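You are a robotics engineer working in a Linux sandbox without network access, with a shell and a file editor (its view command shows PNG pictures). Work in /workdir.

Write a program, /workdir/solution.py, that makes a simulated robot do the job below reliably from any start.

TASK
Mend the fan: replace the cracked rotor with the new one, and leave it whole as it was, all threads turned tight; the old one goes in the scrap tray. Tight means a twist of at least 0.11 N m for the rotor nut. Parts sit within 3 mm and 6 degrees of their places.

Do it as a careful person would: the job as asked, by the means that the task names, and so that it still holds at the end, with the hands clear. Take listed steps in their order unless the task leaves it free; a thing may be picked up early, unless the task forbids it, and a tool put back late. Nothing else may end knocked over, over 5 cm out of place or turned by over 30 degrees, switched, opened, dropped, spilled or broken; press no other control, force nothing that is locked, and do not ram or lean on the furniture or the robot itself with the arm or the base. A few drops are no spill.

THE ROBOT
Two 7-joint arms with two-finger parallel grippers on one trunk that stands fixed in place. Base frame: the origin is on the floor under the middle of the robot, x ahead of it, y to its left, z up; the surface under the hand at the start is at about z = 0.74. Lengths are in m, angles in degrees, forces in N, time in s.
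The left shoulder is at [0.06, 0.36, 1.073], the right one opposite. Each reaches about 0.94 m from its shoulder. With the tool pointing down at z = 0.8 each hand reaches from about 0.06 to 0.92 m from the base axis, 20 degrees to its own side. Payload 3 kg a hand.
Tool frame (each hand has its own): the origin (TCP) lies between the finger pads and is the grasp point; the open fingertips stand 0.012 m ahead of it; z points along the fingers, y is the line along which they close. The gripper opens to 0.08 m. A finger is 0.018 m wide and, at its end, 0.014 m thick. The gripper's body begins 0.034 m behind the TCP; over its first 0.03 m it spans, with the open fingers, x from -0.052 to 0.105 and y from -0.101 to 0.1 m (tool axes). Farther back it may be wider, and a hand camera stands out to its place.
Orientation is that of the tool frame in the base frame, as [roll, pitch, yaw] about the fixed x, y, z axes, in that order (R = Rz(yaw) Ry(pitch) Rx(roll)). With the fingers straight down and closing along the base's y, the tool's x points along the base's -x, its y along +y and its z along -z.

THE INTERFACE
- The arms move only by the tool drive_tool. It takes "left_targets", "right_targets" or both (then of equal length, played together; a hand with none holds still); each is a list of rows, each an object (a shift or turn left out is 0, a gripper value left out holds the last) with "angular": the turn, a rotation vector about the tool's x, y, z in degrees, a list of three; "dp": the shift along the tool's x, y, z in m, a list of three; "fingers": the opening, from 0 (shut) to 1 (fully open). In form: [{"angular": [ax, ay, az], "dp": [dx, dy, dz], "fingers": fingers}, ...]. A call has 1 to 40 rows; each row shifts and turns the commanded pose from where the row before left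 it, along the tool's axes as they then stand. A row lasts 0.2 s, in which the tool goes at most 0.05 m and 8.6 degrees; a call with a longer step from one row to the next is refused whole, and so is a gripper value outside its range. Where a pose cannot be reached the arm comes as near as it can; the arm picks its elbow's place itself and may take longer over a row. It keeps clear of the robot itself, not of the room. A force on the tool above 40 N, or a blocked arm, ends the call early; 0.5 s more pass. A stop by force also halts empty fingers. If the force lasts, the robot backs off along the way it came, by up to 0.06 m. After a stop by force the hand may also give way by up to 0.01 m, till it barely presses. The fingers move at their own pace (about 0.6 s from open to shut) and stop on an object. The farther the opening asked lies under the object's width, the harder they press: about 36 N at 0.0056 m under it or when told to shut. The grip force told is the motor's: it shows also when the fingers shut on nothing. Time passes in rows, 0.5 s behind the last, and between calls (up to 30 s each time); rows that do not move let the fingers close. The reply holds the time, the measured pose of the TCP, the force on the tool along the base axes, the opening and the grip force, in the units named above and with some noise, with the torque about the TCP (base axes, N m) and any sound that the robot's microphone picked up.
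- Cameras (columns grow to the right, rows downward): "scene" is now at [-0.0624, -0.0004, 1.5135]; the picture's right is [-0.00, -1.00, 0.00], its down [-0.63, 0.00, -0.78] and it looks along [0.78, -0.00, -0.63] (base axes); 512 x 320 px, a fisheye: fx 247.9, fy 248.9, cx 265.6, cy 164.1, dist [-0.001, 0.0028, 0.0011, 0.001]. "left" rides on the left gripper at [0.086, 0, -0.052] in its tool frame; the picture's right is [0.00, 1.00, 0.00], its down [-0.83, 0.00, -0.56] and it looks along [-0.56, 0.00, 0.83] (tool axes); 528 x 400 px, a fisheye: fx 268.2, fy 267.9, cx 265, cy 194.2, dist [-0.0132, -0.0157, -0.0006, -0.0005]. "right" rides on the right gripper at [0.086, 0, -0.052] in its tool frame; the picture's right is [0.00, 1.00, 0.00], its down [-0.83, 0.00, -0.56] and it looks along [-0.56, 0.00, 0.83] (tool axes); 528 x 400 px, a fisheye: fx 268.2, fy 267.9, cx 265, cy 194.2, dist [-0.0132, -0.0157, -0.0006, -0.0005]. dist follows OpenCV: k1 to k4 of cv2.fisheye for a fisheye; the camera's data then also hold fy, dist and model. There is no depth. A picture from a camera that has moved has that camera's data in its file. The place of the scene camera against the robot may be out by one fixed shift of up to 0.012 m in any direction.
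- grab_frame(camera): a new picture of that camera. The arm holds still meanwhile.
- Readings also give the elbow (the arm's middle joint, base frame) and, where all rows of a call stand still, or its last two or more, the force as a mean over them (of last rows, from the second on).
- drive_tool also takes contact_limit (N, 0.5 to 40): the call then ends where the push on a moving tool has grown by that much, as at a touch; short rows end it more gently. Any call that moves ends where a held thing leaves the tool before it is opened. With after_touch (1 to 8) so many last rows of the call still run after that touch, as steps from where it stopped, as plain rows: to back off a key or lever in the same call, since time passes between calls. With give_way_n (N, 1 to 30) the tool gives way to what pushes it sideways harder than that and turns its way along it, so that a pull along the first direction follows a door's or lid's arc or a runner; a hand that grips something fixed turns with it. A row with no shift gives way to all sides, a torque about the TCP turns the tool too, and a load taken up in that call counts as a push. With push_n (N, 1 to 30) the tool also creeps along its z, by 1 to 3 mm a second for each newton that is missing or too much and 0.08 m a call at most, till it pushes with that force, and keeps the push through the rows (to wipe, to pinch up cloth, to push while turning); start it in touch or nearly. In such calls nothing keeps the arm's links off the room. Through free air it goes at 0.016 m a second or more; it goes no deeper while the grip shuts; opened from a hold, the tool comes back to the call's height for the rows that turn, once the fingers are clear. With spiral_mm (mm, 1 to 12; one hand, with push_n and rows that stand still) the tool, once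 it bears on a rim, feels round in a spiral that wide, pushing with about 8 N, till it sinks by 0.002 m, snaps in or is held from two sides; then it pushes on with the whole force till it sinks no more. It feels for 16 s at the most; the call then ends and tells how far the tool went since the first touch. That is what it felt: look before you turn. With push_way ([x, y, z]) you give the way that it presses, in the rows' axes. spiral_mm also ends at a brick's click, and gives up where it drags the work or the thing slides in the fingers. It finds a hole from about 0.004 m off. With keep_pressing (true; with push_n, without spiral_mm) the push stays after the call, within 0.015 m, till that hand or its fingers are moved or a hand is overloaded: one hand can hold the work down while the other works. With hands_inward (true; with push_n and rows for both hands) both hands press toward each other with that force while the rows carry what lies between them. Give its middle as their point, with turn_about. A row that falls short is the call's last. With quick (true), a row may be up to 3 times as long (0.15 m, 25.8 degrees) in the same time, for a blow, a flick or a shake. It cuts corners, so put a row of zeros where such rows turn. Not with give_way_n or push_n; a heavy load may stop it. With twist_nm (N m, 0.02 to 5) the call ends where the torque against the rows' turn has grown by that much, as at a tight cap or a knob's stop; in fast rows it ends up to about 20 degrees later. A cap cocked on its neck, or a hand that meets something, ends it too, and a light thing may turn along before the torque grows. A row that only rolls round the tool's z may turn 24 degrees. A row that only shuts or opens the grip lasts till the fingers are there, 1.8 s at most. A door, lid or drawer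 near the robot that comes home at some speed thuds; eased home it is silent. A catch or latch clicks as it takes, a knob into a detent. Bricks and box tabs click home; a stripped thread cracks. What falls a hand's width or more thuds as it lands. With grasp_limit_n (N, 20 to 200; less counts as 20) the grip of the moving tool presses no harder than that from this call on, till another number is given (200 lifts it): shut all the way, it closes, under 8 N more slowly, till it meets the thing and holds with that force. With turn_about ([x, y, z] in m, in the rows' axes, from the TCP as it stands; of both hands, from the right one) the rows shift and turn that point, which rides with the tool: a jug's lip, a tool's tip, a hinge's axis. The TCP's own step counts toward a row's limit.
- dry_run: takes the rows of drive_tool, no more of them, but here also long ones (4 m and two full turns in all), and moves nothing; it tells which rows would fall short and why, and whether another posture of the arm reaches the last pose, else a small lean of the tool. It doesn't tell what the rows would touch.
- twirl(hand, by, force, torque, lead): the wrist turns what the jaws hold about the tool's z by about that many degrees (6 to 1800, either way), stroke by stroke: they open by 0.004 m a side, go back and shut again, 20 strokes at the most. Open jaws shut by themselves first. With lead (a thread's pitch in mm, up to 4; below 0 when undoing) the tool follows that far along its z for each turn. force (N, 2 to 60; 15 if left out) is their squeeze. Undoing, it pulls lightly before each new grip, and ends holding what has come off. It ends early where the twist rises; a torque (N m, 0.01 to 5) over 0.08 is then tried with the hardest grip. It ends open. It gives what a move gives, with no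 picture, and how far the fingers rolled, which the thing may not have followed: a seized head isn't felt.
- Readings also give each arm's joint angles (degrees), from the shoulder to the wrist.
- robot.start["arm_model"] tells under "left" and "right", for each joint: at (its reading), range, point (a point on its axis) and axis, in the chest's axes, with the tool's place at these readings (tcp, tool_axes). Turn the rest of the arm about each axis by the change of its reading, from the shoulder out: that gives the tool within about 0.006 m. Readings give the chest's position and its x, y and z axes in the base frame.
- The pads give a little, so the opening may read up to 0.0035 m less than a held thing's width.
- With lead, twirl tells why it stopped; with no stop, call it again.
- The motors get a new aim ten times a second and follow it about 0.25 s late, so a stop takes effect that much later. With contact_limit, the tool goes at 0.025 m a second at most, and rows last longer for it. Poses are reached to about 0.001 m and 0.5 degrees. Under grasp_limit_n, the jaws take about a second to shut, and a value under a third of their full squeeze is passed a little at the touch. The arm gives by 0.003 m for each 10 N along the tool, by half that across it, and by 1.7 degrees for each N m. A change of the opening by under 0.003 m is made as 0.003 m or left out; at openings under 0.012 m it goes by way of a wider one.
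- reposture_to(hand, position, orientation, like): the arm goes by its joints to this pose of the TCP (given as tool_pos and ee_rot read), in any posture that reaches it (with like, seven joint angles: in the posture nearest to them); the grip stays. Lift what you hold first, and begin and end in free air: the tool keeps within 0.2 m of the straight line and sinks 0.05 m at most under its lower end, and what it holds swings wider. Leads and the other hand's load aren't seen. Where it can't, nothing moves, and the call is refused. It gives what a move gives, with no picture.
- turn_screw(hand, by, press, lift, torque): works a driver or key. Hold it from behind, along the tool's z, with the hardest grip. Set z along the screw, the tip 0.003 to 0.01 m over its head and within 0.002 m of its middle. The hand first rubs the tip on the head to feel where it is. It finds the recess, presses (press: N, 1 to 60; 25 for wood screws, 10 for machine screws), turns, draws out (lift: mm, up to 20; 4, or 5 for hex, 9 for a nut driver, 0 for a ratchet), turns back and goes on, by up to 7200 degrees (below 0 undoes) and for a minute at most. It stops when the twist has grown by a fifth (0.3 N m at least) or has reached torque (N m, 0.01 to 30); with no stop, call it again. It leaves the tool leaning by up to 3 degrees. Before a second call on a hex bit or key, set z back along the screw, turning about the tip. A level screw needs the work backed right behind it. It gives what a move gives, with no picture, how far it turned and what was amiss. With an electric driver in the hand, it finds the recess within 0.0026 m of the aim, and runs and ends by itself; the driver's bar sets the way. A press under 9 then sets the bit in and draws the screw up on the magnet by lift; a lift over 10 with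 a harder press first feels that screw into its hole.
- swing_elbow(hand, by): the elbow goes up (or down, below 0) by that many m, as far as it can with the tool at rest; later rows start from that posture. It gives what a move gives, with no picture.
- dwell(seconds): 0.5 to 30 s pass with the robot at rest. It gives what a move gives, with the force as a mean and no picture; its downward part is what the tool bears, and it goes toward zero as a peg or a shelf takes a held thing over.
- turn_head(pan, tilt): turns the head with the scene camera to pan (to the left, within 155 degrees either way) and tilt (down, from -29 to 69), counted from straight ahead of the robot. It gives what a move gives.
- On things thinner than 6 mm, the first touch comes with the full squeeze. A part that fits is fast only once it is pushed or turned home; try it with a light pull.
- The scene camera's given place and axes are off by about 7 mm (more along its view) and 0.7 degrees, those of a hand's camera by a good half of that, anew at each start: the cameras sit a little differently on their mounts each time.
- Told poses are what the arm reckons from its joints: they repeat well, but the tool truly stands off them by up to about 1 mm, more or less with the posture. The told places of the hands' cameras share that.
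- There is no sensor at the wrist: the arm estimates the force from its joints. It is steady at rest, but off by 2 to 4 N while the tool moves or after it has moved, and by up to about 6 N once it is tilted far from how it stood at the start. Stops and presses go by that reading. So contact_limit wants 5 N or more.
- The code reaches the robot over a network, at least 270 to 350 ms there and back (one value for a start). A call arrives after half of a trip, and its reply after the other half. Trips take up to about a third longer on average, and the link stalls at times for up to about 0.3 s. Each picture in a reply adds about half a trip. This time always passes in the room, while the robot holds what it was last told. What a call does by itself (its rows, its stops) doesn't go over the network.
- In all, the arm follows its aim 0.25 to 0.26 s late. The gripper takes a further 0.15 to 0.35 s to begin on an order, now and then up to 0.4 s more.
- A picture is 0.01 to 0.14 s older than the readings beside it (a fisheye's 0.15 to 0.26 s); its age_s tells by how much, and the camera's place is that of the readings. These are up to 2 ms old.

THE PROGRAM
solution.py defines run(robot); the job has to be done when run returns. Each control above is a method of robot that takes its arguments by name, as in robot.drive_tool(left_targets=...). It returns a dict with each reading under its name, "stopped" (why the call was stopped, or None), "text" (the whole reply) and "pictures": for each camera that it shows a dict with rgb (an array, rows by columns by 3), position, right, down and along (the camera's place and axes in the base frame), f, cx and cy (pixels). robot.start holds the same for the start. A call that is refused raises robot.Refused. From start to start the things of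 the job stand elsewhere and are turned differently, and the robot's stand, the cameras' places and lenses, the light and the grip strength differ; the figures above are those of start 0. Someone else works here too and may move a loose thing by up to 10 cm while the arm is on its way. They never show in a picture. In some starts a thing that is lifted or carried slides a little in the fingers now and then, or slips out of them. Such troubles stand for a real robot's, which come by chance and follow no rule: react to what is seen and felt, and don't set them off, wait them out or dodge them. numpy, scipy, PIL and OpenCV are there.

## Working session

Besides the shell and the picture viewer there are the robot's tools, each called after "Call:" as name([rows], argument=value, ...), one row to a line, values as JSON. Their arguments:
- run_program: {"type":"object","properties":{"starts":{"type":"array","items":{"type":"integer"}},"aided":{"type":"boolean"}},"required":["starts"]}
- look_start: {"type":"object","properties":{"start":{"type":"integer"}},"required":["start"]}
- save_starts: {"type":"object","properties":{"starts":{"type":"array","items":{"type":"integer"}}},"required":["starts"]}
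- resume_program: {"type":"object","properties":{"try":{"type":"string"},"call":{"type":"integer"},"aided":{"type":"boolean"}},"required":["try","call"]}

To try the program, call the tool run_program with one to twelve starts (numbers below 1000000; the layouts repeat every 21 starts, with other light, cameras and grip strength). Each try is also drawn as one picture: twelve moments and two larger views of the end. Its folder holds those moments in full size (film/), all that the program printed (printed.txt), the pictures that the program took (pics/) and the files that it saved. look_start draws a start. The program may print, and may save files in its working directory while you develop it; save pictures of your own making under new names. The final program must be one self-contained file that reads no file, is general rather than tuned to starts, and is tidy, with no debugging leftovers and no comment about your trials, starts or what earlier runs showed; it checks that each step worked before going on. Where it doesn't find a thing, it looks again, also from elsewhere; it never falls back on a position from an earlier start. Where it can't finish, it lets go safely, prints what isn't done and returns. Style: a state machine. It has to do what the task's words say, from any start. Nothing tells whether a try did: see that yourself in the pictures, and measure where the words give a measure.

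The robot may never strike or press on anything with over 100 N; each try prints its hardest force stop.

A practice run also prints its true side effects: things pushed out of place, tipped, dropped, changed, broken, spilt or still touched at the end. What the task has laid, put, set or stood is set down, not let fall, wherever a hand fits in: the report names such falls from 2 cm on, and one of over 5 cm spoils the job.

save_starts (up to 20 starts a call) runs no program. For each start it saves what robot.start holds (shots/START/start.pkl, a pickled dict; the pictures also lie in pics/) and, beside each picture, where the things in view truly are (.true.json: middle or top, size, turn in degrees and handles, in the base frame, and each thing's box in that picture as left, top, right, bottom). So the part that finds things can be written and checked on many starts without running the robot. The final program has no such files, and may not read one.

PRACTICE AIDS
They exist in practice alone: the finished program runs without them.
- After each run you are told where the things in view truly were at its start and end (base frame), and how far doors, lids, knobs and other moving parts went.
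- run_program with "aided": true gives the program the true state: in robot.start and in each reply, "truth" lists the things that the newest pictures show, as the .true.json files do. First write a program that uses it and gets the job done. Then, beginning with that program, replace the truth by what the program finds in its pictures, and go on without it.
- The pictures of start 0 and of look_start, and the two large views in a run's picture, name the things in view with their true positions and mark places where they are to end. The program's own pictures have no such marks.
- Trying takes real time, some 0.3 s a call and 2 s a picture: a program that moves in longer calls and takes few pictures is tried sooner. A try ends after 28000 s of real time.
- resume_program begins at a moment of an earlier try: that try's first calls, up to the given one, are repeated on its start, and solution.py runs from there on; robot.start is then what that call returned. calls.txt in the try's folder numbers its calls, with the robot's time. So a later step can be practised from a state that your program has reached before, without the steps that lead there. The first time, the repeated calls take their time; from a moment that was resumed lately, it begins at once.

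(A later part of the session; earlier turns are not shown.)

```bash
cd /workdir && for s in 7 13 15; do echo "== $s"; grep -v -e '^      T' -e grab_frame runs/019_start$s/log.txt | sed -n '/STATE CLIP/,/STATE SCRAP/p' | grep -E 'spot fan|line_up.settle|seek|release.jaws' | cut -c1-370; done
```

```text
== 7
      spot fan True [0.7082 0.2011 0.74  ] yaw -2.0 tilt 0.0 q 0.89
252 855.6 L line_up.settle.move [0.61,0.2048,0.9115] [-179.6,-0.2,177.8] [0.7,0.2,2.4] Mz -0.13 o 0.0152 g 35.9 
253 873.4 L _run_code.clip.seek [0.5975,0.2062,0.8926] [-179.6,0.1,177.8] [4.0,-1.5,6.4] Mz -0.18 o 0.0152 g 35.6 the left tool went since the first touch: [-0.0127, 0.002, -0.003]
254 875.1 L clip.release.jaws [0.5978,0.2063,0.8922] [-179.5,0.1,177.9] [0.6,0.6,1.0] Mz -0.01 o 0.0262 g 0.1 
      spot fan True [0.7041 0.202  0.74  ] yaw -2.8 tilt 0.0 q 0.91
268 900.4 L line_up.settle.move [0.7575,0.2844,0.9086] [-179.9,-1.0,57.2] [0.9,0.2,1.5] Mz -0.07 o 0.0152 g 36.3 
269 916.0 L _run_code.clip.seek [0.7662,0.2911,0.8935] [-179.9,-1.0,57.2] [-4.2,-1.4,8.8] Mz -0.03 o 0.0152 g 35.6 the left tool went since the first touch: [0.0081, 0.0066, -0.0004]
270 918.1 L clip.release.jaws [0.7654,0.2895,0.8942] [-179.8,-1.1,57.3] [-0.1,1.1,1.6] Mz -0.06 o 0.0262 g 0.0 
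      spot fan True [0.6907 0.2238 0.74  ] yaw -18.3 tilt 0.0 q 0.89
284 944.4 L line_up.settle.move [0.7108,0.1281,0.9081] [179.5,-0.2,-90.3] [0.1,0.0,0.9] Mz -0.08 o 0.0148 g 36.2 
285 949.5 L _run_code.clip.seek [0.7121,0.1252,0.8925] [-180.0,0.2,-90.2] [-0.1,-0.5,1.8] Mz -0.16 o 0.0148 g 36.0 the left tool went since the first touch: [0.0009, -0.0015, -0.0098] | heard: snap | stopped in row 10 (left hand): it sank and bears again, or is held from two sides; the commanded pose is now the measured one
286 950.7 L clip.release.jaws [0.712,0.1256,0.8914] [-180.0,0.1,-90.3] [0.7,0.6,0.2] Mz -0.09 o 0.0258 g 0.0 
      spot fan True [0.6906 0.2234 0.74  ] yaw -17.6 tilt 0.0 q 0.91
== 13
      spot fan True [0.7634 0.2494 0.74  ] yaw -4.0 tilt 0.0 q 0.92
245 832.0 L line_up.settle.move [0.665,0.2563,0.9119] [179.9,0.1,176.0] [0.8,-1.8,2.6] Mz -0.01 o 0.0151 g 36.6 
246 836.4 L _run_code.clip.seek [0.6639,0.2555,0.8948] [180.0,0.7,176.1] [-2.4,-1.4,2.4] Mz -0.04 o 0.0151 g 37.1 the left tool went since the first touch: [-0.0009, -0.0006, -0.0097] | heard: snap | stopped in row 10 (left hand): it sank and bears again, or is held from two sides; the commanded pose is now the measured one
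247 837.6 L clip.release.jaws [0.6649,0.2561,0.8946] [180.0,0.7,176.1] [-0.2,-1.2,1.6] Mz 0.02 o 0.0261 g 0.0 
      spot fan True [0.7635 0.2494 0.74  ] yaw -4.0 tilt 0.0 q 0.89
261 862.8 L line_up.settle.move [0.8187,0.3309,0.9126] [179.9,-0.5,55.8] [0.0,0.5,1.0] Mz -0.02 o 0.015 g 37.0 
262 869.1 L _run_code.clip.seek [0.8168,0.3313,0.8935] [179.5,-0.9,55.9] [-3.5,0.3,2.8] Mz -0.05 o 0.015 g 37.7 the left tool went since the first touch: [-0.0017, 0.0005, -0.0116] | heard: snap | stopped in row 10 (left hand): it sank and bears again, or is held from two sides; the commanded pose is now the measured one
263 870.3 L clip.release.jaws [0.8179,0.3318,0.8932] [179.6,-0.9,55.9] [-1.5,1.1,0.9] Mz -0.09 o 0.0259 g 0.0 
      spot fan True [0.7631 0.25   0.74  ] yaw -4.7 tilt 0.0 q 0.85
277 895.9 L line_up.settle.move [0.8054,0.1609,0.9118] [-179.9,0.2,127.3] [-1.2,0.6,0.8] Mz -0.03 o 0.015 g 36.7 
278 904.0 L _run_code.clip.seek [0.8005,0.153,0.8958] [179.9,0.6,127.2] [1.5,-8.2,9.8] Mz -0.14 o 0.015 g 36.6 the left tool went since the first touch: [-0.005, -0.0077, 0.0]
279 905.8 L clip.release.jaws [0.8005,0.1528,0.8958] [179.9,0.6,127.2] [-0.6,0.9,2.4] Mz -0.09 o 0.0259 g 0.0 
      spot fan True [0.7573 0.2416 0.74  ] yaw -3.5 tilt 0.0 q 0.86
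== 15
      spot fan True [0.7609 0.1993 0.74  ] yaw 1.2 tilt 0.0 q 0.82
220 802.6 L line_up.settle.move [0.6626,0.1976,0.9112] [-179.7,0.3,-178.6] [1.5,-1.8,0.8] Mz 0.23 o 0.0152 g 29.7 
221 807.4 L _run_code.clip.seek [0.661,0.1965,0.8934] [-179.7,1.0,-178.7] [-3.1,-1.3,3.6] Mz 0.04 o 0.0152 g 30.2 the left tool went since the first touch: [-0.0016, -0.0009, -0.011] | heard: snap | stopped in row 10 (left hand): it sank and bears again, or is held from two sides; the commanded pose is now the measured one
222 808.7 L clip.release.jaws [0.6612,0.1963,0.8927] [-179.7,1.0,-178.6] [1.6,-0.6,0.9] Mz 0.21 o 0.0263 g 0.0 
      spot fan True [0.7609 0.1994 0.74  ] yaw 1.5 tilt 0.0 q 0.80
236 834.6 L line_up.settle.move [0.8083,0.2866,0.911] [-179.8,0.5,61.8] [2.0,0.6,1.7] Mz 0.12 o 0.0152 g 29.8 
237 839.0 L _run_code.clip.seek [0.8079,0.2875,0.8936] [179.9,0.0,61.8] [-2.4,-0.3,5.4] Mz 0.02 o 0.0152 g 29.6 the left tool went since the first touch: [-0.0006, 0.0005, -0.0106] | heard: snap | stopped in row 10 (left hand): it sank and bears again, or is held from two sides; the commanded pose is now the measured one
238 840.7 L clip.release.jaws [0.8079,0.2875,0.8935] [179.9,0.0,61.8] [1.5,0.2,1.7] Mz 0.07 o 0.0263 g 0.0 
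      spot fan True [0.7609 0.1996 0.74  ] yaw 1.2 tilt 0.0 q 0.83
252 866.8 L line_up.settle.move [0.8114,0.1156,0.9118] [-180.0,0.1,133.1] [1.5,-0.2,1.0] Mz 0.28 o 0.0152 g 30.4 
253 877.6 L _run_code.clip.seek [0.8093,0.1036,0.8955] [179.8,0.7,133.0] [10.6,-5.2,7.0] Mz 0.08 o 0.0152 g 29.9 the left tool went since the first touch: [-0.0025, -0.0123, 0.0]
254 879.3 L clip.release.jaws [0.8092,0.1035,0.8955] [179.8,0.7,133.0] [2.2,1.5,0.3] Mz 0.07 o 0.0263 g 0.1 
      spot fan True [0.7598 0.1887 0.74  ] yaw 0.1 tilt 0.0 q 0.76
```

```bash
cd /workdir; ls; wc -l src/* dev/* tools/*; cat src/a_geometry.py src/b_shapes.py
```

```text
dev
pics
runs
shots
solution.py
src
start0
tools
view
    86 src/a_geometry.py
    97 src/b_shapes.py
   214 src/c_vision.py
   171 src/d_reach.py
   152 src/e_arm.py
   540 src/f_job.py
   101 dev/arm.py
    22 dev/b_shapes_param.py
    95 dev/base.py
    14 dev/e1.py
    30 dev/e10.py
    15 dev/e11.py
    19 dev/e2.py
    11 dev/e3.py
    23 dev/e4.py
    33 dev/e5.py
     8 dev/e6.py
    28 dev/e7.py
    22 dev/e8.py
    15 dev/e9.py
    73 dev/hooks.py
    51 dev/kin.py
    29 dev/x1.py
     8 tools/build.sh
    26 tools/colours.py
    11 tools/crop.py
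    33 tools/dims.py
     4 tools/lg.sh
     5 tools/meas.py
    12 tools/mont.py
    14 tools/pic.py
    37 tools/plan1.py
    36 tools/plan2.py
    44 tools/plan3.py
    12 tools/snap.py
    10 tools/summ.py
     9 tools/t1.py
    16 tools/t2.py
    10 tools/t3.py
    32 tools/t4.py
    12 tools/t5.py
     9 tools/t6.py
    35 tools/vt.py
  2224 total
"""Mend the fan: take off clips, guard and nut, swap the rotor, and put it all back."""
import copy
import itertools
import math
from dataclasses import dataclass
from enum import Enum

import cv2
import numpy as np
from scipy.spatial.distance import cdist
from scipy.spatial.transform import Rotation

# ---------------------------------------------------------------- geometry

UP = np.array([0.0, 0.0, 1.0])
TABLE = 0.74


def unit(v):
    return v / np.maximum(np.linalg.norm(v, axis=-1, keepdims=True), 1e-9)


def polar(radius, degrees, z=0.0):
    return np.array([radius * math.cos(math.radians(degrees)), radius * math.sin(math.radians(degrees)), z])


def bearing(v):
    return math.degrees(math.atan2(v[1], v[0]))


def wrap(degrees, period=360.0):
    return (degrees + period / 2) % period - period / 2


def rotation(vector):
    """The matrix of a rotation vector given in degrees."""
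    return cv2.Rodrigues(np.radians(np.asarray(vector, float)))[0]


def spin(degrees):
    return rotation(UP * degrees)


def apart(a, b):
    """The level distance between two points."""
    return math.hypot(a[0] - b[0], a[1] - b[1])


class Pose:
    """A position p and a rotation matrix R."""

    def __init__(self, p=(0.0, 0.0, 0.0), R=np.eye(3)):
        self.p, self.R = np.array(p, float), R

    def __matmul__(self, other):
        return Pose(self(other.p), self.R @ other.R)

    def __call__(self, points):
        return np.asarray(points) @ self.R.T + self.p

    def __add__(self, shift):
        return Pose(self.p + shift, self.R)

    def inverse(self):
        return Pose(-self.p @ self.R, self.R.T)

    def at(self, z):
        return Pose([self.p[0], self.p[1], z], self.R)

    def nudged(self, step):
        """Shifted by step[:3] and turned about its own origin by step[3:]."""
        return Pose(self.p + step[:3], rotation(step[3:]) @ self.R)

    @property
    def yaw(self):
        return bearing([self.R[0, 0] + self.R[1, 1], self.R[1, 0] - self.R[0, 1]])

    @property
    def tilt(self):
        return math.degrees(math.acos(np.clip(self.R[2, 2], -1, 1)))


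def upright(point, z, yaw=0.0):
    return Pose([point[0], point[1], z], spin(yaw))


# ---------------------------------------------------------------- the parts

def ring(radius, z, count=36):
    return np.array([polar(radius, a, z) for a in np.linspace(0, 360, count, endpoint=False)])


def lathe(*profile, count=36):
    """Points of a round body with the given (radius, height) profile."""
    return np.vstack([ring(radius, z, count) for radius, z in profile])


def square(half, z, corner=0.0):
    """Points round a square with rounded corners."""
    side = [(half, y, z) for y in np.linspace(corner - half, half - corner, 7)]
    side.append(polar((half - corner) * 2 ** 0.5 + corner, 45, z))
    return np.vstack([np.array(side) @ spin(a).T for a in (0, 90, 180, 270)])


def threefold(points):
    return [np.asarray(points) @ spin(a).T for a in (0, 120, 240)]


@dataclass(eq=False)
class Kind:
    """What is known of a kind of thing, in a frame at the middle of its underside."""
    shape: list           # convex pieces (tint, points); a piece with no tint only hides grey ones
    marks: list           # (tint, level points, weight): where that tint is, or is not, seen from above
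    bulk: list            # columns (x, y, radius, top) that a hand keeps clear of
    period: float = 0.0   # the turn after which it looks the same; 0 if round
    grip: float = 0.0     # the height of the TCP in an upright grip
    width: float = 0.0    # the opening that holds it

    @property
    def radius(self):
        return max(math.hypot(x, y) + radius for x, y, radius, _ in self.bulk)


ROTOR_SEAT, GUARD_SEAT, NUT_SEAT, CLIP_SEAT, SHAFT_TOP, STUD_TOP = 0.112, 0.137, 0.140, 0.141, 0.151, 0.155
THREAD_PITCH_MM = 1.25
STUDS = [polar(0.0988, a) for a in (180, 60, -60)]
FINGER = [(0.0135, -0.001, 0.015), (-0.012, -0.001, 0.017), (-0.034, 0.008, 0.036)]
BLADE = np.array([(16.5, -10, 3.6), (35.4, -27.7, 2.4), (47, -33.7, 3), (59.2, -31, 4.7), (69.3, -16.1, 7.3),
                  (71.1, 0, 9.7), (69.3, 16.1, 12), (59.2, 31, 14.5), (47, 33.7, 16), (35.4, 27.7, 16.3),
                  (17.3, 10.2, 15.1)]) / 1000


def rim(low, high):
    """The grey ring, with its three lugs, where the guard meets the fan."""
    return ([('grey', lathe((0.088, low), (0.088, high), count=120))]
            + [('grey', lathe((0.0119, low + 0.0005), (0.0119, high)) + stud) for stud in STUDS])


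def lug_marks(z):
    return [('grey', np.vstack([ring(0.008, z, 6) + stud for stud in STUDS]), 0.5), ('grey', ring(0.102, z, 18), -0.5)]


def lug_bulk(top):
    return [(stud[0], stud[1], 0.012, top) for stud in STUDS]


def dome(z):
    return [('green', lathe((0.0209, z + 0.0332), (0.0209, z + 0.045), (0.019, z + 0.047))),
            (None, lathe((0.08, z + 0.006), (0.081, z + 0.024), (0.068, z + 0.032)))]


def knob_marks(z):
    return [('green', ring(0.012, z + 0.043, 8), 0.6), ('green', ring(0.04, z + 0.043, 12), -0.6)]


def rotor(tint):
    blades = np.vstack(threefold([(x, y, 0.01) for x, y in ((0.035, 0), (0.063, 0), (0.05, 0.024), (0.05, -0.024))]))
    around = np.vstack([ring(0.085, 0.01, 12), *threefold([polar(r, 60, 0.01) for r in (0.04, 0.05, 0.06, 0.07)])])
    return Kind([(tint, points) for points in [lathe((0.019, 0), (0.019, 0.028)), *threefold(BLADE)]],
                [(tint, blades, 1), (tint, around, -1)], [(0, 0, 0.072, 0.016), (0, 0, 0.019, 0.028)],
                period=120, grip=0.029, width=0.037)


OLD_ROTOR, NEW_ROTOR = rotor('ochre'), rotor('blue')
CLIP = Kind([('red', lathe((0.0079, 0), (0.0079, 0.016), (0.0063, 0.0177)))],
            [('red', ring(0.004, 0.009, 6), 1), ('red', ring(0.022, 0.009, 12), -1)],
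            [(0, 0, 0.008, 0.018)], grip=0.014, width=0.015)
NUT = Kind([('cream', lathe((0.0152, 0), (0.0152, 0.0156), (0.012, 0.0192), (0.006, 0.022)))],
           [('cream', ring(0.009, 0.014, 8), 1), ('cream', ring(0.03, 0.014, 12), -1)],
           [(0, 0, 0.015, 0.022)], grip=0.0155, width=0.029)
GUARD = Kind(rim(0, 0.004) + dome(0), knob_marks(0) + lug_marks(0.004),
             [(0, 0, 0.085, 0.034), (0, 0, 0.021, 0.047), *lug_bulk(0.004)], period=120, grip=0.0485, width=0.041)
TRAY = Kind([('grey', np.vstack([square(0.083, 0, 0.011), square(0.083, 0.025, 0.011)]))],
            [('grey', square(0.072, 0.012), 1), ('grey', square(0.1, 0.012), -1)], [(0, 0, 0.112, 0.025)], period=90)
OPEN_FAN = Kind(rim(0.131, GUARD_SEAT),
                [('grey', ring(0.085, 0.136), 0.7), ('grey', ring(0.094, 0.136), -0.5), *lug_marks(0.136)],
                [(0, 0, 0.088, GUARD_SEAT), (0, 0, 0.019, 0.162), *lug_bulk(STUD_TOP)], period=120)
SHUT_FAN = Kind(rim(0.131, CLIP_SEAT) + dome(GUARD_SEAT),
                [*knob_marks(GUARD_SEAT), *lug_marks(CLIP_SEAT), ('red', np.array(STUDS) + UP * 0.15, 0.6)],
                [(0, 0, 0.088, CLIP_SEAT), (0, 0, 0.082, 0.169), (0, 0, 0.05, 0.172), (0, 0, 0.021, 0.184),
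                 *lug_bulk(0.16)], period=120)
```

```bash
cd /workdir; cat src/c_vision.py src/d_reach.py
```

```text
# ---------------------------------------------------------------- vision

def ramp(value, low, high):
    return np.clip((value - low) / (high - low), 0, 1)


# How well a pixel fits a colour, from the logarithms of its red and its blue over its green.
TINTS = {
    'red': lambda r, b: ramp(r, 0.33, 0.6),
    'green': lambda r, b: ramp(-r, 0.08, 0.25) * ramp(-b, -0.15, -0.03),
    'blue': lambda r, b: ramp(b, 0.06, 0.22),
    'ochre': lambda r, b: ramp(-b - r, 0.08, 0.24) * ramp(r, 0.0, 0.08),
    'cream': lambda r, b: ramp(-r, -0.15, -0.07) * ramp(r, -0.16, -0.08),
    'grey': lambda r, b: ramp(b - r, -0.26, -0.1) * ramp(r, -0.22, -0.12),
    'wood': lambda r, b: ramp(r, 0.06, 0.12) * ramp(-r, -0.5, -0.4) * ramp(b + r, -0.2, -0.12) * ramp(-b, 0.02, 0.08),
}
EDGE_COLOURS = np.array([[0.2, 0.35, 0.1], [1.0, -1.0, 0.0], [0.4, 0.4, -0.8]], np.float32)


def sample(image, uv):
    uv = np.asarray(uv, np.float32)
    return cv2.remap(image, uv[..., 0], uv[..., 1], cv2.INTER_LINEAR)


class View:
    """A hand camera's picture, with the place it was taken from."""

    def __init__(self, picture, tool, opening, mount):
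        self.picture, self.tool = picture, tool
        axes = np.column_stack([picture[key] for key in ('right', 'down', 'along')])
        self.told = Pose(picture['position'], Rotation.from_matrix(axes).as_matrix())
        self.camera, self.calibrated = self.told @ (mount or Pose()), mount is not None
        rgb = np.asarray(picture['rgb'], np.float32)
        height, width = rgb.shape[:2]
        housing = rgb[-16:, np.r_[width // 5:width * 3 // 10, width * 7 // 10:width * 4 // 5]]
        white = np.median(housing.reshape(-1, 3), axis=0) + 1
        rgb = rgb * (white[1] / white)
        self.colours = rgb @ EDGE_COLOURS.T
        logs = np.log(cv2.GaussianBlur(rgb, (0, 0), 0.8) + 4)
        self.chroma = logs[..., 0] - logs[..., 1], logs[..., 2] - logs[..., 1]
        self.tints = {}
        self.clear = self.unhidden(height, width, opening)

    def unhidden(self, height, width, opening):
        """1 where neither the lens barrel nor the gripper hides the scene."""
        mask = np.zeros((height, width), np.float32)
        cv2.circle(mask, (round(self.picture['cx']), round(self.picture['cy'])), round(self.picture['f']), 1, -1)
        edge = self.project(self.tool([(0.034, y, -0.031) for y in np.linspace(-0.1, 0.1, 15)]))
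        cv2.fillPoly(mask, [np.vstack([edge, [(width, height), (0, height)]]).astype(np.int32)], 0)
        for side in (-1, 1):
            for section in zip(FINGER[:-1], FINGER[1:]):
                corners = [(x, side * (opening / 2 + y), z)
                           for z, inner, outer in section for y in (inner, outer) for x in (-0.0105, 0.0105)]
                cv2.fillConvexPoly(mask, cv2.convexHull(self.project(self.tool(corners)).astype(np.int32)), 0)
        return mask

    def in_tool_frame(self):
        view = copy.copy(self)
        view.camera = self.tool.inverse() @ self.camera
        return view

    def tint(self, name):
        if name not in self.tints:
            self.tints[name] = TINTS[name](*self.chroma).astype(np.float32)
        return self.tints[name]

    def project(self, points, camera=None):
        camera, lens = camera or self.camera, self.picture
        local = (points - camera.p) @ camera.R
        across = np.maximum(np.hypot(local[..., 0], local[..., 1]), 1e-9)
        angle = np.arctan2(across, local[..., 2])
        bent = angle * np.polyval([*lens['dist'][::-1], 1], np.minimum(angle, 1.3) ** 2)
        return local[..., :2] * (bent / across)[..., None] * [lens['f'], lens['fy']] + [lens['cx'], lens['cy']]

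    def from_above(self, tint, cells, z):
        """A tint as it lies on a level grid at height z, and where that grid is seen."""
        uv = self.project(cells + UP * z)
        seen = sample(self.clear, uv)
        return sample(self.tint(tint), uv) * seen, seen

    def outline(self, shape, pose, spacing=3.0):
        """Points along a shape's visible silhouette: in its frame, in the picture, their normals and tints."""
        loops = []
        for tint, points in shape:
            rays = unit(pose(points) - self.camera.p)
            middle = unit(rays.mean(axis=0))
            right = unit(np.cross(middle, self.camera.R[:, 1] + 1e-4))
            flat = np.column_stack([rays @ right, rays @ np.cross(middle, right)]) / (rays @ middle)[:, None]
            order = cv2.convexHull(flat.astype(np.float32), returnPoints=False)[:, 0]
            loop = points[np.append(order, order[0])]
            length = np.append(0, np.linalg.norm(np.diff(self.project(pose(loop)), axis=0), axis=1).cumsum())
            stops = np.linspace(0, length[-1], int(np.clip(length[-1] / spacing, 12, 300)), endpoint=False)
            loop = np.column_stack([np.interp(stops, length, column) for column in loop.T])
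            loops.append((tint, loop, self.project(pose(loop))))
        found = []
        for tint, loop, uv in loops:
            if tint is None:
                continue
            free = self.clear.copy()
            for other, _, cover in loops:
                if cover is not uv and (other == tint or tint == 'grey'):
                    cv2.fillPoly(free, [cover.round().astype(np.int32)], 0)
            along = unit(np.roll(uv, -1, axis=0) - np.roll(uv, 1, axis=0))
            normal = np.column_stack([along[:, 1], -along[:, 0]])
            seen = sample(free, [uv, uv + 2 * normal]).min(axis=0) > 0.99
            if seen.any():
                found.append((tint, loop[seen], uv[seen], normal[seen]))
        return found

    def edges(self, shape, pose, reach):
        """For points of the silhouette, the edge found within reach pixels and how sure it is."""
        steps = np.arange(-reach - 1.5, reach + 1.6, 0.5)
        found = [np.zeros((0, 8))]
        for tint, points, uv, normal in self.outline(shape, pose):
            line = uv[:, None] + steps[:, None] * normal[:, None]
            beside = normal[:, None, ::-1] * [1, -1]
            inside = sum(sample(self.tint(tint), line + k * beside) for k in (-1, 0, 1)) / 3
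            if reach > 3:
                slope = inside[:, :-4] - inside[:, 4:]
                sure = ramp(slope.max(axis=1), 0.15, 0.45)
            else:
                colour = sum(sample(self.colours, line + k * beside) for k in (-1, 0, 1)) / 3
                contrast = colour[:, :4].mean(axis=1) - colour[:, -4:].mean(axis=1)
                level = np.einsum('nkc,nc->nk', colour, unit(contrast))
                slope = level[:, :-4] + level[:, 1:-3] - level[:, 3:-1] - level[:, 4:]
                sure = ramp(slope.max(axis=1), 5, 20) * ramp(inside[:, :5].max(axis=1), 0.1, 0.5)
            offsets = steps[2:-2]
            peak = 1 + (slope * (1 - 0.4 * (offsets / offsets[-1]) ** 2))[:, 1:-1].argmax(axis=1)
            before, top, after = (slope[np.arange(len(uv)), peak + k] for k in (-1, 0, 1))
            shift = offsets[peak] + np.clip(0.25 * (after - before) / np.maximum(2 * top - before - after, 1e-6), -0.5, 0.5)
            found.append(np.column_stack([points, uv + shift[:, None] * normal, normal, sure]))
        return np.split(np.vstack(found), [3, 5, 7], axis=1)


# How far a fit may shift (m) and turn (degrees) a thing, or a camera on its mount.
STANDING = np.array([0.01, 0.01, 0, 0, 0, 10])
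ROUGH = np.array([0.01, 0.01, 0.005, 0, 0, 10])
FREE = np.array([0.004, 0.004, 0.004, 4, 4, 4])
HELD = np.array([0.003, 0.0005, 0.003, 1, 4, 4])
MOUNT = np.array([0.004, 0.004, 0.004, 0.4, 0.4, 0.4])


def fit(views, shape, pose, slack, mount=None, reaches=(9, 6, 4, 2.5, 1.5, 1.5)):
    """Lay a shape's silhouette on the edges in the views, and correct the camera's mount too if one is given.

    Gives the pose, the share of the silhouette that lies on edges, and the mount.
    """
    scale = np.concatenate([slack, MOUNT * (mount is not None)])
    loose = np.flatnonzero(scale)
    state = np.zeros(12)

    def misses(state, edges):
        step = state * scale
        moved, seat = pose.nudged(step[:6]), mount and mount.nudged(step[6:])
        return np.concatenate([((view.project(moved(points), seat and view.told @ seat) - uv) * normal).sum(axis=1)
                               for view, (points, uv, normal, _) in zip(views, edges)])

    for reach in reaches:
        edges = [view.edges(shape, pose.nudged((state * scale)[:6]), reach) for view in views]
        sure = np.concatenate([edge[3][:, 0] for edge in edges])
        if len(sure) < 12:
            return pose, 0.0, mount
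        for _ in range(3):
            miss = misses(state, edges)
            slopes = np.column_stack([(misses(state + 0.01 * np.eye(12)[k], edges) - miss) / 0.01 for k in loose])
            weight = sure / (1 + (miss / (0.4 * reach)) ** 2) ** 2 / reach ** 2
            normal = slopes.T @ (slopes * weight[:, None]) + np.eye(len(loose))
            state[loose] -= np.linalg.solve(normal, slopes.T @ (miss * weight) + state[loose])
        for view in views if mount else ():
            view.camera = view.told @ mount.nudged((state * scale)[6:])
    step = state * scale
    return pose.nudged(step[:6]), np.mean((sure > 0.3) & (np.abs(misses(state, edges)) < 0.9)), mount and mount.nudged(step[6:])


def grid(middle, radius, cell):
    steps = np.arange(-round(radius / cell), round(radius / cell) + 1) * cell
    x, y = np.meshgrid(middle[0] + steps, middle[1] + steps, indexing='ij')
    return np.stack([x, y, np.zeros_like(x)], axis=-1)


def guesses(view, kind, near, radius, z, cell=0.003):
    """The likeliest upright poses at height z within radius of a point, going by the kind's marks."""
    margin = math.ceil(0.15 / cell)
    cells = grid(near, radius + margin * cell, cell)
    inner = cells[margin:-margin, margin:-margin]
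    size = len(inner)
    yaws = np.arange(0, kind.period or 1, 6)
    score = np.zeros((len(yaws), size, size), np.float32)
    for tint, points, weight in kind.marks:
        image, seen = view.from_above(tint, cells, z + points[0, 2])
        image = (image + 0.4 * (1 - seen)) * (weight / len(points))
        for layer, yaw in zip(score, yaws):
            for i, j, _ in (points @ spin(yaw).T / cell).round().astype(int) + margin:
                layer += image[i:i + size, j:j + size]
    best = score.max(axis=0)
    for _ in range(5):
        i, j = np.unravel_index(best.argmax(), best.shape)
        if best[i, j] < 0.25:
            return
        yield upright(inner[i, j], z, yaws[score[:, i, j].argmax()])
        best[np.linalg.norm(inner - inner[i, j], axis=-1) < 0.02] = 0


def find(view, kind, near, radius, z):
    """Poses at which things of a kind stand upright at height z, within radius of a point; the nearest first."""
    found = []
    for guess in guesses(view, kind, near, radius, z):
        pose, match, _ = fit([view], kind.shape, guess, STANDING if view.calibrated else ROUGH)
        around = view.project(pose(np.vstack([points for _, points, _ in kind.marks])))
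        if match > 0.5 and sample(view.clear, [around]).mean() > 0.75:
            found.append((apart(pose.p, near) - 0.1 * match, pose.at(z)))
    return [pose for _, pose in sorted(found, key=lambda entry: entry[0])]


# ---------------------------------------------------------------- reach and clearance

SHOULDER = {'left': np.array([0.06, 0.36, 1.073]), 'right': np.array([0.06, -0.36, 1.073])}
SIGN = {'left': 1, 'right': -1}
FINGERS_DOWN = np.diag([-1.0, 1.0, -1.0])
REST = {side: Pose([0.5, 0.42 * sign, 1.04], FINGERS_DOWN) for side, sign in SIGN.items()}
FULL_SPAN = 0.709
CRUISE = TABLE + 0.24

# Balls (x, y, z, radius) in the tool frame that cover the gripper, its camera and the wrist; the fingers come last.
HAND = np.array([(0, y, z, 0.027) for y in np.linspace(-0.08, 0.08, 7) for z in (-0.056, -0.085)]
                + [(x, y, -0.122, 0.025) for x in (-0.015, 0.015) for y in (-0.07, 0.07)]
                + [(0.093, 0, -0.063, 0.021), (0.06, 0, -0.08, 0.015), (-0.032, 0, -0.062, 0.028)]
                + [(0, 0, z, 0.048) for z in (-0.13, -0.17, -0.21, -0.25)]
                + [(0, y, -0.025, 0.018) for y in (-0.022, 0.022)])


def attitude(yaw=0.0, lean=0.0, roll=0.0):
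    """Fingers down with the camera on the robot's side, then rolled, leaned forward and turned to a bearing."""
    return spin(yaw) @ rotation([0, -lean, 0]) @ spin(roll) @ FINGERS_DOWN


def outward(side, point):
    return bearing(point - SHOULDER[side])


def tip_depth(R):
    """How far the lowest corner of the fingertips lies under the TCP."""
    return np.abs(R[..., 2, :]) @ [0.009, 0.014, 0.012]


def dot(a, b):
    return (a * b).sum(axis=-1, keepdims=True)


class Posture:
    """How an arm stands, elbow up, for one tool pose or for arrays of them."""

    def __init__(self, side, p, R):
        self.side, self.p, self.R = side, p, R
        z = R[..., 2]
        flange = p - 0.207 * z
        self.forearm = unit(SHOULDER[side] - flange)
        for _ in range(3):
            offset = unit(self.forearm - dot(self.forearm, z) * z)
            self.wrist = flange + 0.088 * offset
            span = np.linalg.norm(SHOULDER[side] - self.wrist, axis=-1, keepdims=True)
            line = (SHOULDER[side] - self.wrist) / span
            rise = np.arccos(np.minimum(1, (span ** 2 + 0.3928 ** 2 - 0.3266 ** 2) / (2 * span * 0.3928))) + 0.211
            self.forearm = line * np.cos(rise) + unit(UP - line[..., 2:] * line) * np.sin(rise)
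        self.span = span[..., 0]
        self.bend = np.degrees(np.arccos(np.clip(-dot(self.forearm, z), -1, 1)))[..., 0]
        self.hinge = unit(np.cross(self.forearm, z))
        self.twist = np.degrees(np.arccos(np.clip(dot(self.hinge, unit(np.cross(UP, self.forearm))), -1, 1)))[..., 0]
        roll = np.degrees(np.arctan2(dot(offset, R[..., 1]), dot(offset, R[..., 0])))[..., 0] * SIGN[side]
        self.roll = wrap(roll + 45) - 45

    def reachable(self):
        return (self.span < FULL_SPAN) & (self.bend > 20) & (self.twist < 115) & (np.abs(self.roll + 45) < 158)

    def balls(self):
        """Balls that cover the forearm and the hand; the fingers come last."""
        arm = [self.wrist + self.forearm * d for d in np.arange(0, 0.3, 0.05)]
        arm += [self.wrist + self.forearm * d + self.hinge * SIGN[self.side] * 0.075 for d in np.arange(0, 0.16, 0.05)]
        centres = np.concatenate([np.stack(arm, -2), self.p[..., None, :] + HAND[:, :3] @ self.R.swapaxes(-1, -2)], -2)
        radii = np.broadcast_to(np.append([0.056] * len(arm), HAND[:, 3]), centres.shape[:-1])
        return np.concatenate([centres, radii[..., None]], -1)


def postures(side, poses):
    return Posture(side, np.array([pose.p for pose in poses]), np.array([pose.R for pose in poses]))


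def gap(many, one):
    """The least room between each set of balls in `many` and the set `one`."""
    room = (cdist(many[..., :3].reshape(-1, 3), one[:, :3]) - one[:, 3]).min(axis=1)
    return (room.reshape(many.shape[:-1]) - many[..., 3]).min(axis=-1)


def clearance(balls, columns):
    """The least room between each set of balls and the table with columns (x, y, radius, top) on it."""
    x, y, z, radius = np.moveaxis(balls, -1, 0)
    room = [np.hypot(np.maximum(np.hypot(x - cx, y - cy) - r, 0), np.maximum(z - top, 0)) for cx, cy, r, top in columns]
    return (np.min([z - TABLE, *room], axis=0) - radius).min(axis=-1)


def route(side, start, targets, step=0.04, swing=8.0, roll=None):
    """Tool poses, a row apart, through the targets; the wrist goes the way round that its range allows."""
    poses = []
    roll = Posture(side, start.p, start.R).roll if roll is None else roll
    for target in targets:
        axis = np.cross(start.R[:, 2], target.R[:, 2])
        tilt = unit(axis) * math.degrees(math.atan2(np.linalg.norm(axis), start.R[:, 2] @ target.R[:, 2]))
        twist = bearing(((rotation(tilt) @ start.R).T @ target.R)[:, 0])
        end_roll = Posture(side, target.p, target.R).roll
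        if -205 < end_roll < 115:
            wanted = (roll - end_roll) * SIGN[side]
            twist = wanted + wrap(twist - wanted)
        shift = target.p - start.p
        count = max(1, math.ceil(max(np.linalg.norm(shift) / step, math.hypot(*tilt, twist) / swing) - 0.01))
        poses += [Pose(start.p + shift * t, rotation(tilt * t) @ start.R @ spin(twist * t))
                  for t in np.arange(1, count + 1) / count]
        start, roll = target, end_roll
    return poses


def steadying_holds(centre, columns):
    """Ways for the shut right hand to bear down on the guard: the spots, from its centre, and the postures."""
    spots = np.vstack([UP * 0.184, ring(0.042, 0.171, 18), ring(0.065, 0.169, 18)])
    turns = np.array([attitude(outward('right', centre) + yaw, lean, roll) for yaw in range(-60, 61, 12)
                      for lean in (30, 40, 50, 60, 70, 78) for roll in range(-180, 180, 20)])
    spots, turns = np.repeat(spots, len(turns), axis=0), np.tile(turns, (len(spots), 1, 1))
    tips = centre + spots + UP * (tip_depth(turns) + 0.012 * turns[:, 2, 2])[:, None]
    hold = Posture('right', tips - 0.012 * turns[..., 2], turns)
    balls = hold.balls()
    good = (hold.reachable() & (hold.bend > 30) & (np.abs(hold.roll + 45) < 140)
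            & (clearance(balls[:, :-2], columns) > 0.008) & (clearance(balls, columns) > -0.003))
    return spots[good], Posture('right', hold.p[good], turns[good])


def unlike(holds, merit, count=8):
    """The holds with the most merit, leaving out those turned much like a better one."""
    merit = merit.copy()
    for _ in range(count):
        best = merit.argmax()
        if merit[best] > 0:
            yield Pose(holds.p[best], holds.R[best])
            merit[(holds.R * holds.R[best]).sum(axis=(1, 2)) > 2.7] = 0


def plan_pulls(centre, clip, columns):
    """Grips on a clip, each with holds for the right hand; those that pull hardest without tipping the fan first."""
    spots, holds = steadying_holds(centre, columns)
    balls = holds.balls()
    press, weight, footing = 30, 14, 0.134
    pulls = np.arange(0, 40, 0.25)
    moments = np.linalg.norm(press * spots[:, None, :2] - pulls[:, None] * (clip - centre)[:2], axis=2)
    strongest = np.minimum(0.25 * (moments < footing * (weight + press - pulls)).sum(axis=1), 29)
    plans = {}
    for skew, flip, lean in itertools.product((0, -16, 16), (0, 180), (0, -6, 6, -12, 12, -18, 18)):
        R = attitude(bearing(clip - centre) + skew + flip, lean)
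        grip = Posture('left', clip + UP * (CLIP.grip - 0.012 + tip_depth(R)), R)
        if grip.reachable() and len(spots) and clearance(grip.balls()[:-2], columns) > 0.004:
            room = gap(balls, grip.balls())
            strain = 0.04 * (abs(lean) + abs(skew)) + 0.3 * np.maximum(holds.twist - 105, 0)
            merit = (strongest + 120 * np.minimum(room, 0.03) - strain) * (room > 0.015)
            if merit.max() > plans.get((skew, flip), [0])[0]:
                plans[skew, flip] = merit.max(), Pose(grip.p, R), unlike(holds, merit)
    return [plan[1:] for plan in sorted(plans.values(), key=lambda plan: -plan[0])]


def plan_approach(grip, hover, columns):
    """Stations by which the right hand gets from its rest to a pose beside the left hand with the most room."""
    left = Posture('left', grip.p, grip.R).balls()

    def room(stations, start=REST['right']):
        way = postures('right', route('right', start, stations, step=0.015))
        balls = way.balls()
        free = np.minimum(gap(balls, left), 0.01 + clearance(balls[:, :-2], columns))
        tips = clearance(np.column_stack([way.p, np.full(len(way.p), 0.016)])[:, None], columns)
        return -np.sum(np.exp(-np.minimum(free, 0.015 + tips) / 0.008)) - 0.1 * np.sum(~way.reachable())

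    direct = route('right', REST['right'], [hover])
    turns = [direct[round((len(direct) - 1) * share)].R for share in (0.6, 0.8, 1)]
    nears = [hover + polar(0.05, a, z) for a in range(-220, 0, 20) for z in (0.0, 0.015, 0.035)]
    ways = [[Pose(near.p + polar(r, a, 0.02), R), near, hover]
            for near in sorted(nears, key=lambda near: room([hover], near))[-4:]
            for r in (0.08, 0.15) for a in (-180, -155, -130, -100, -70) for R in turns]
    return max(ways, key=room)
```

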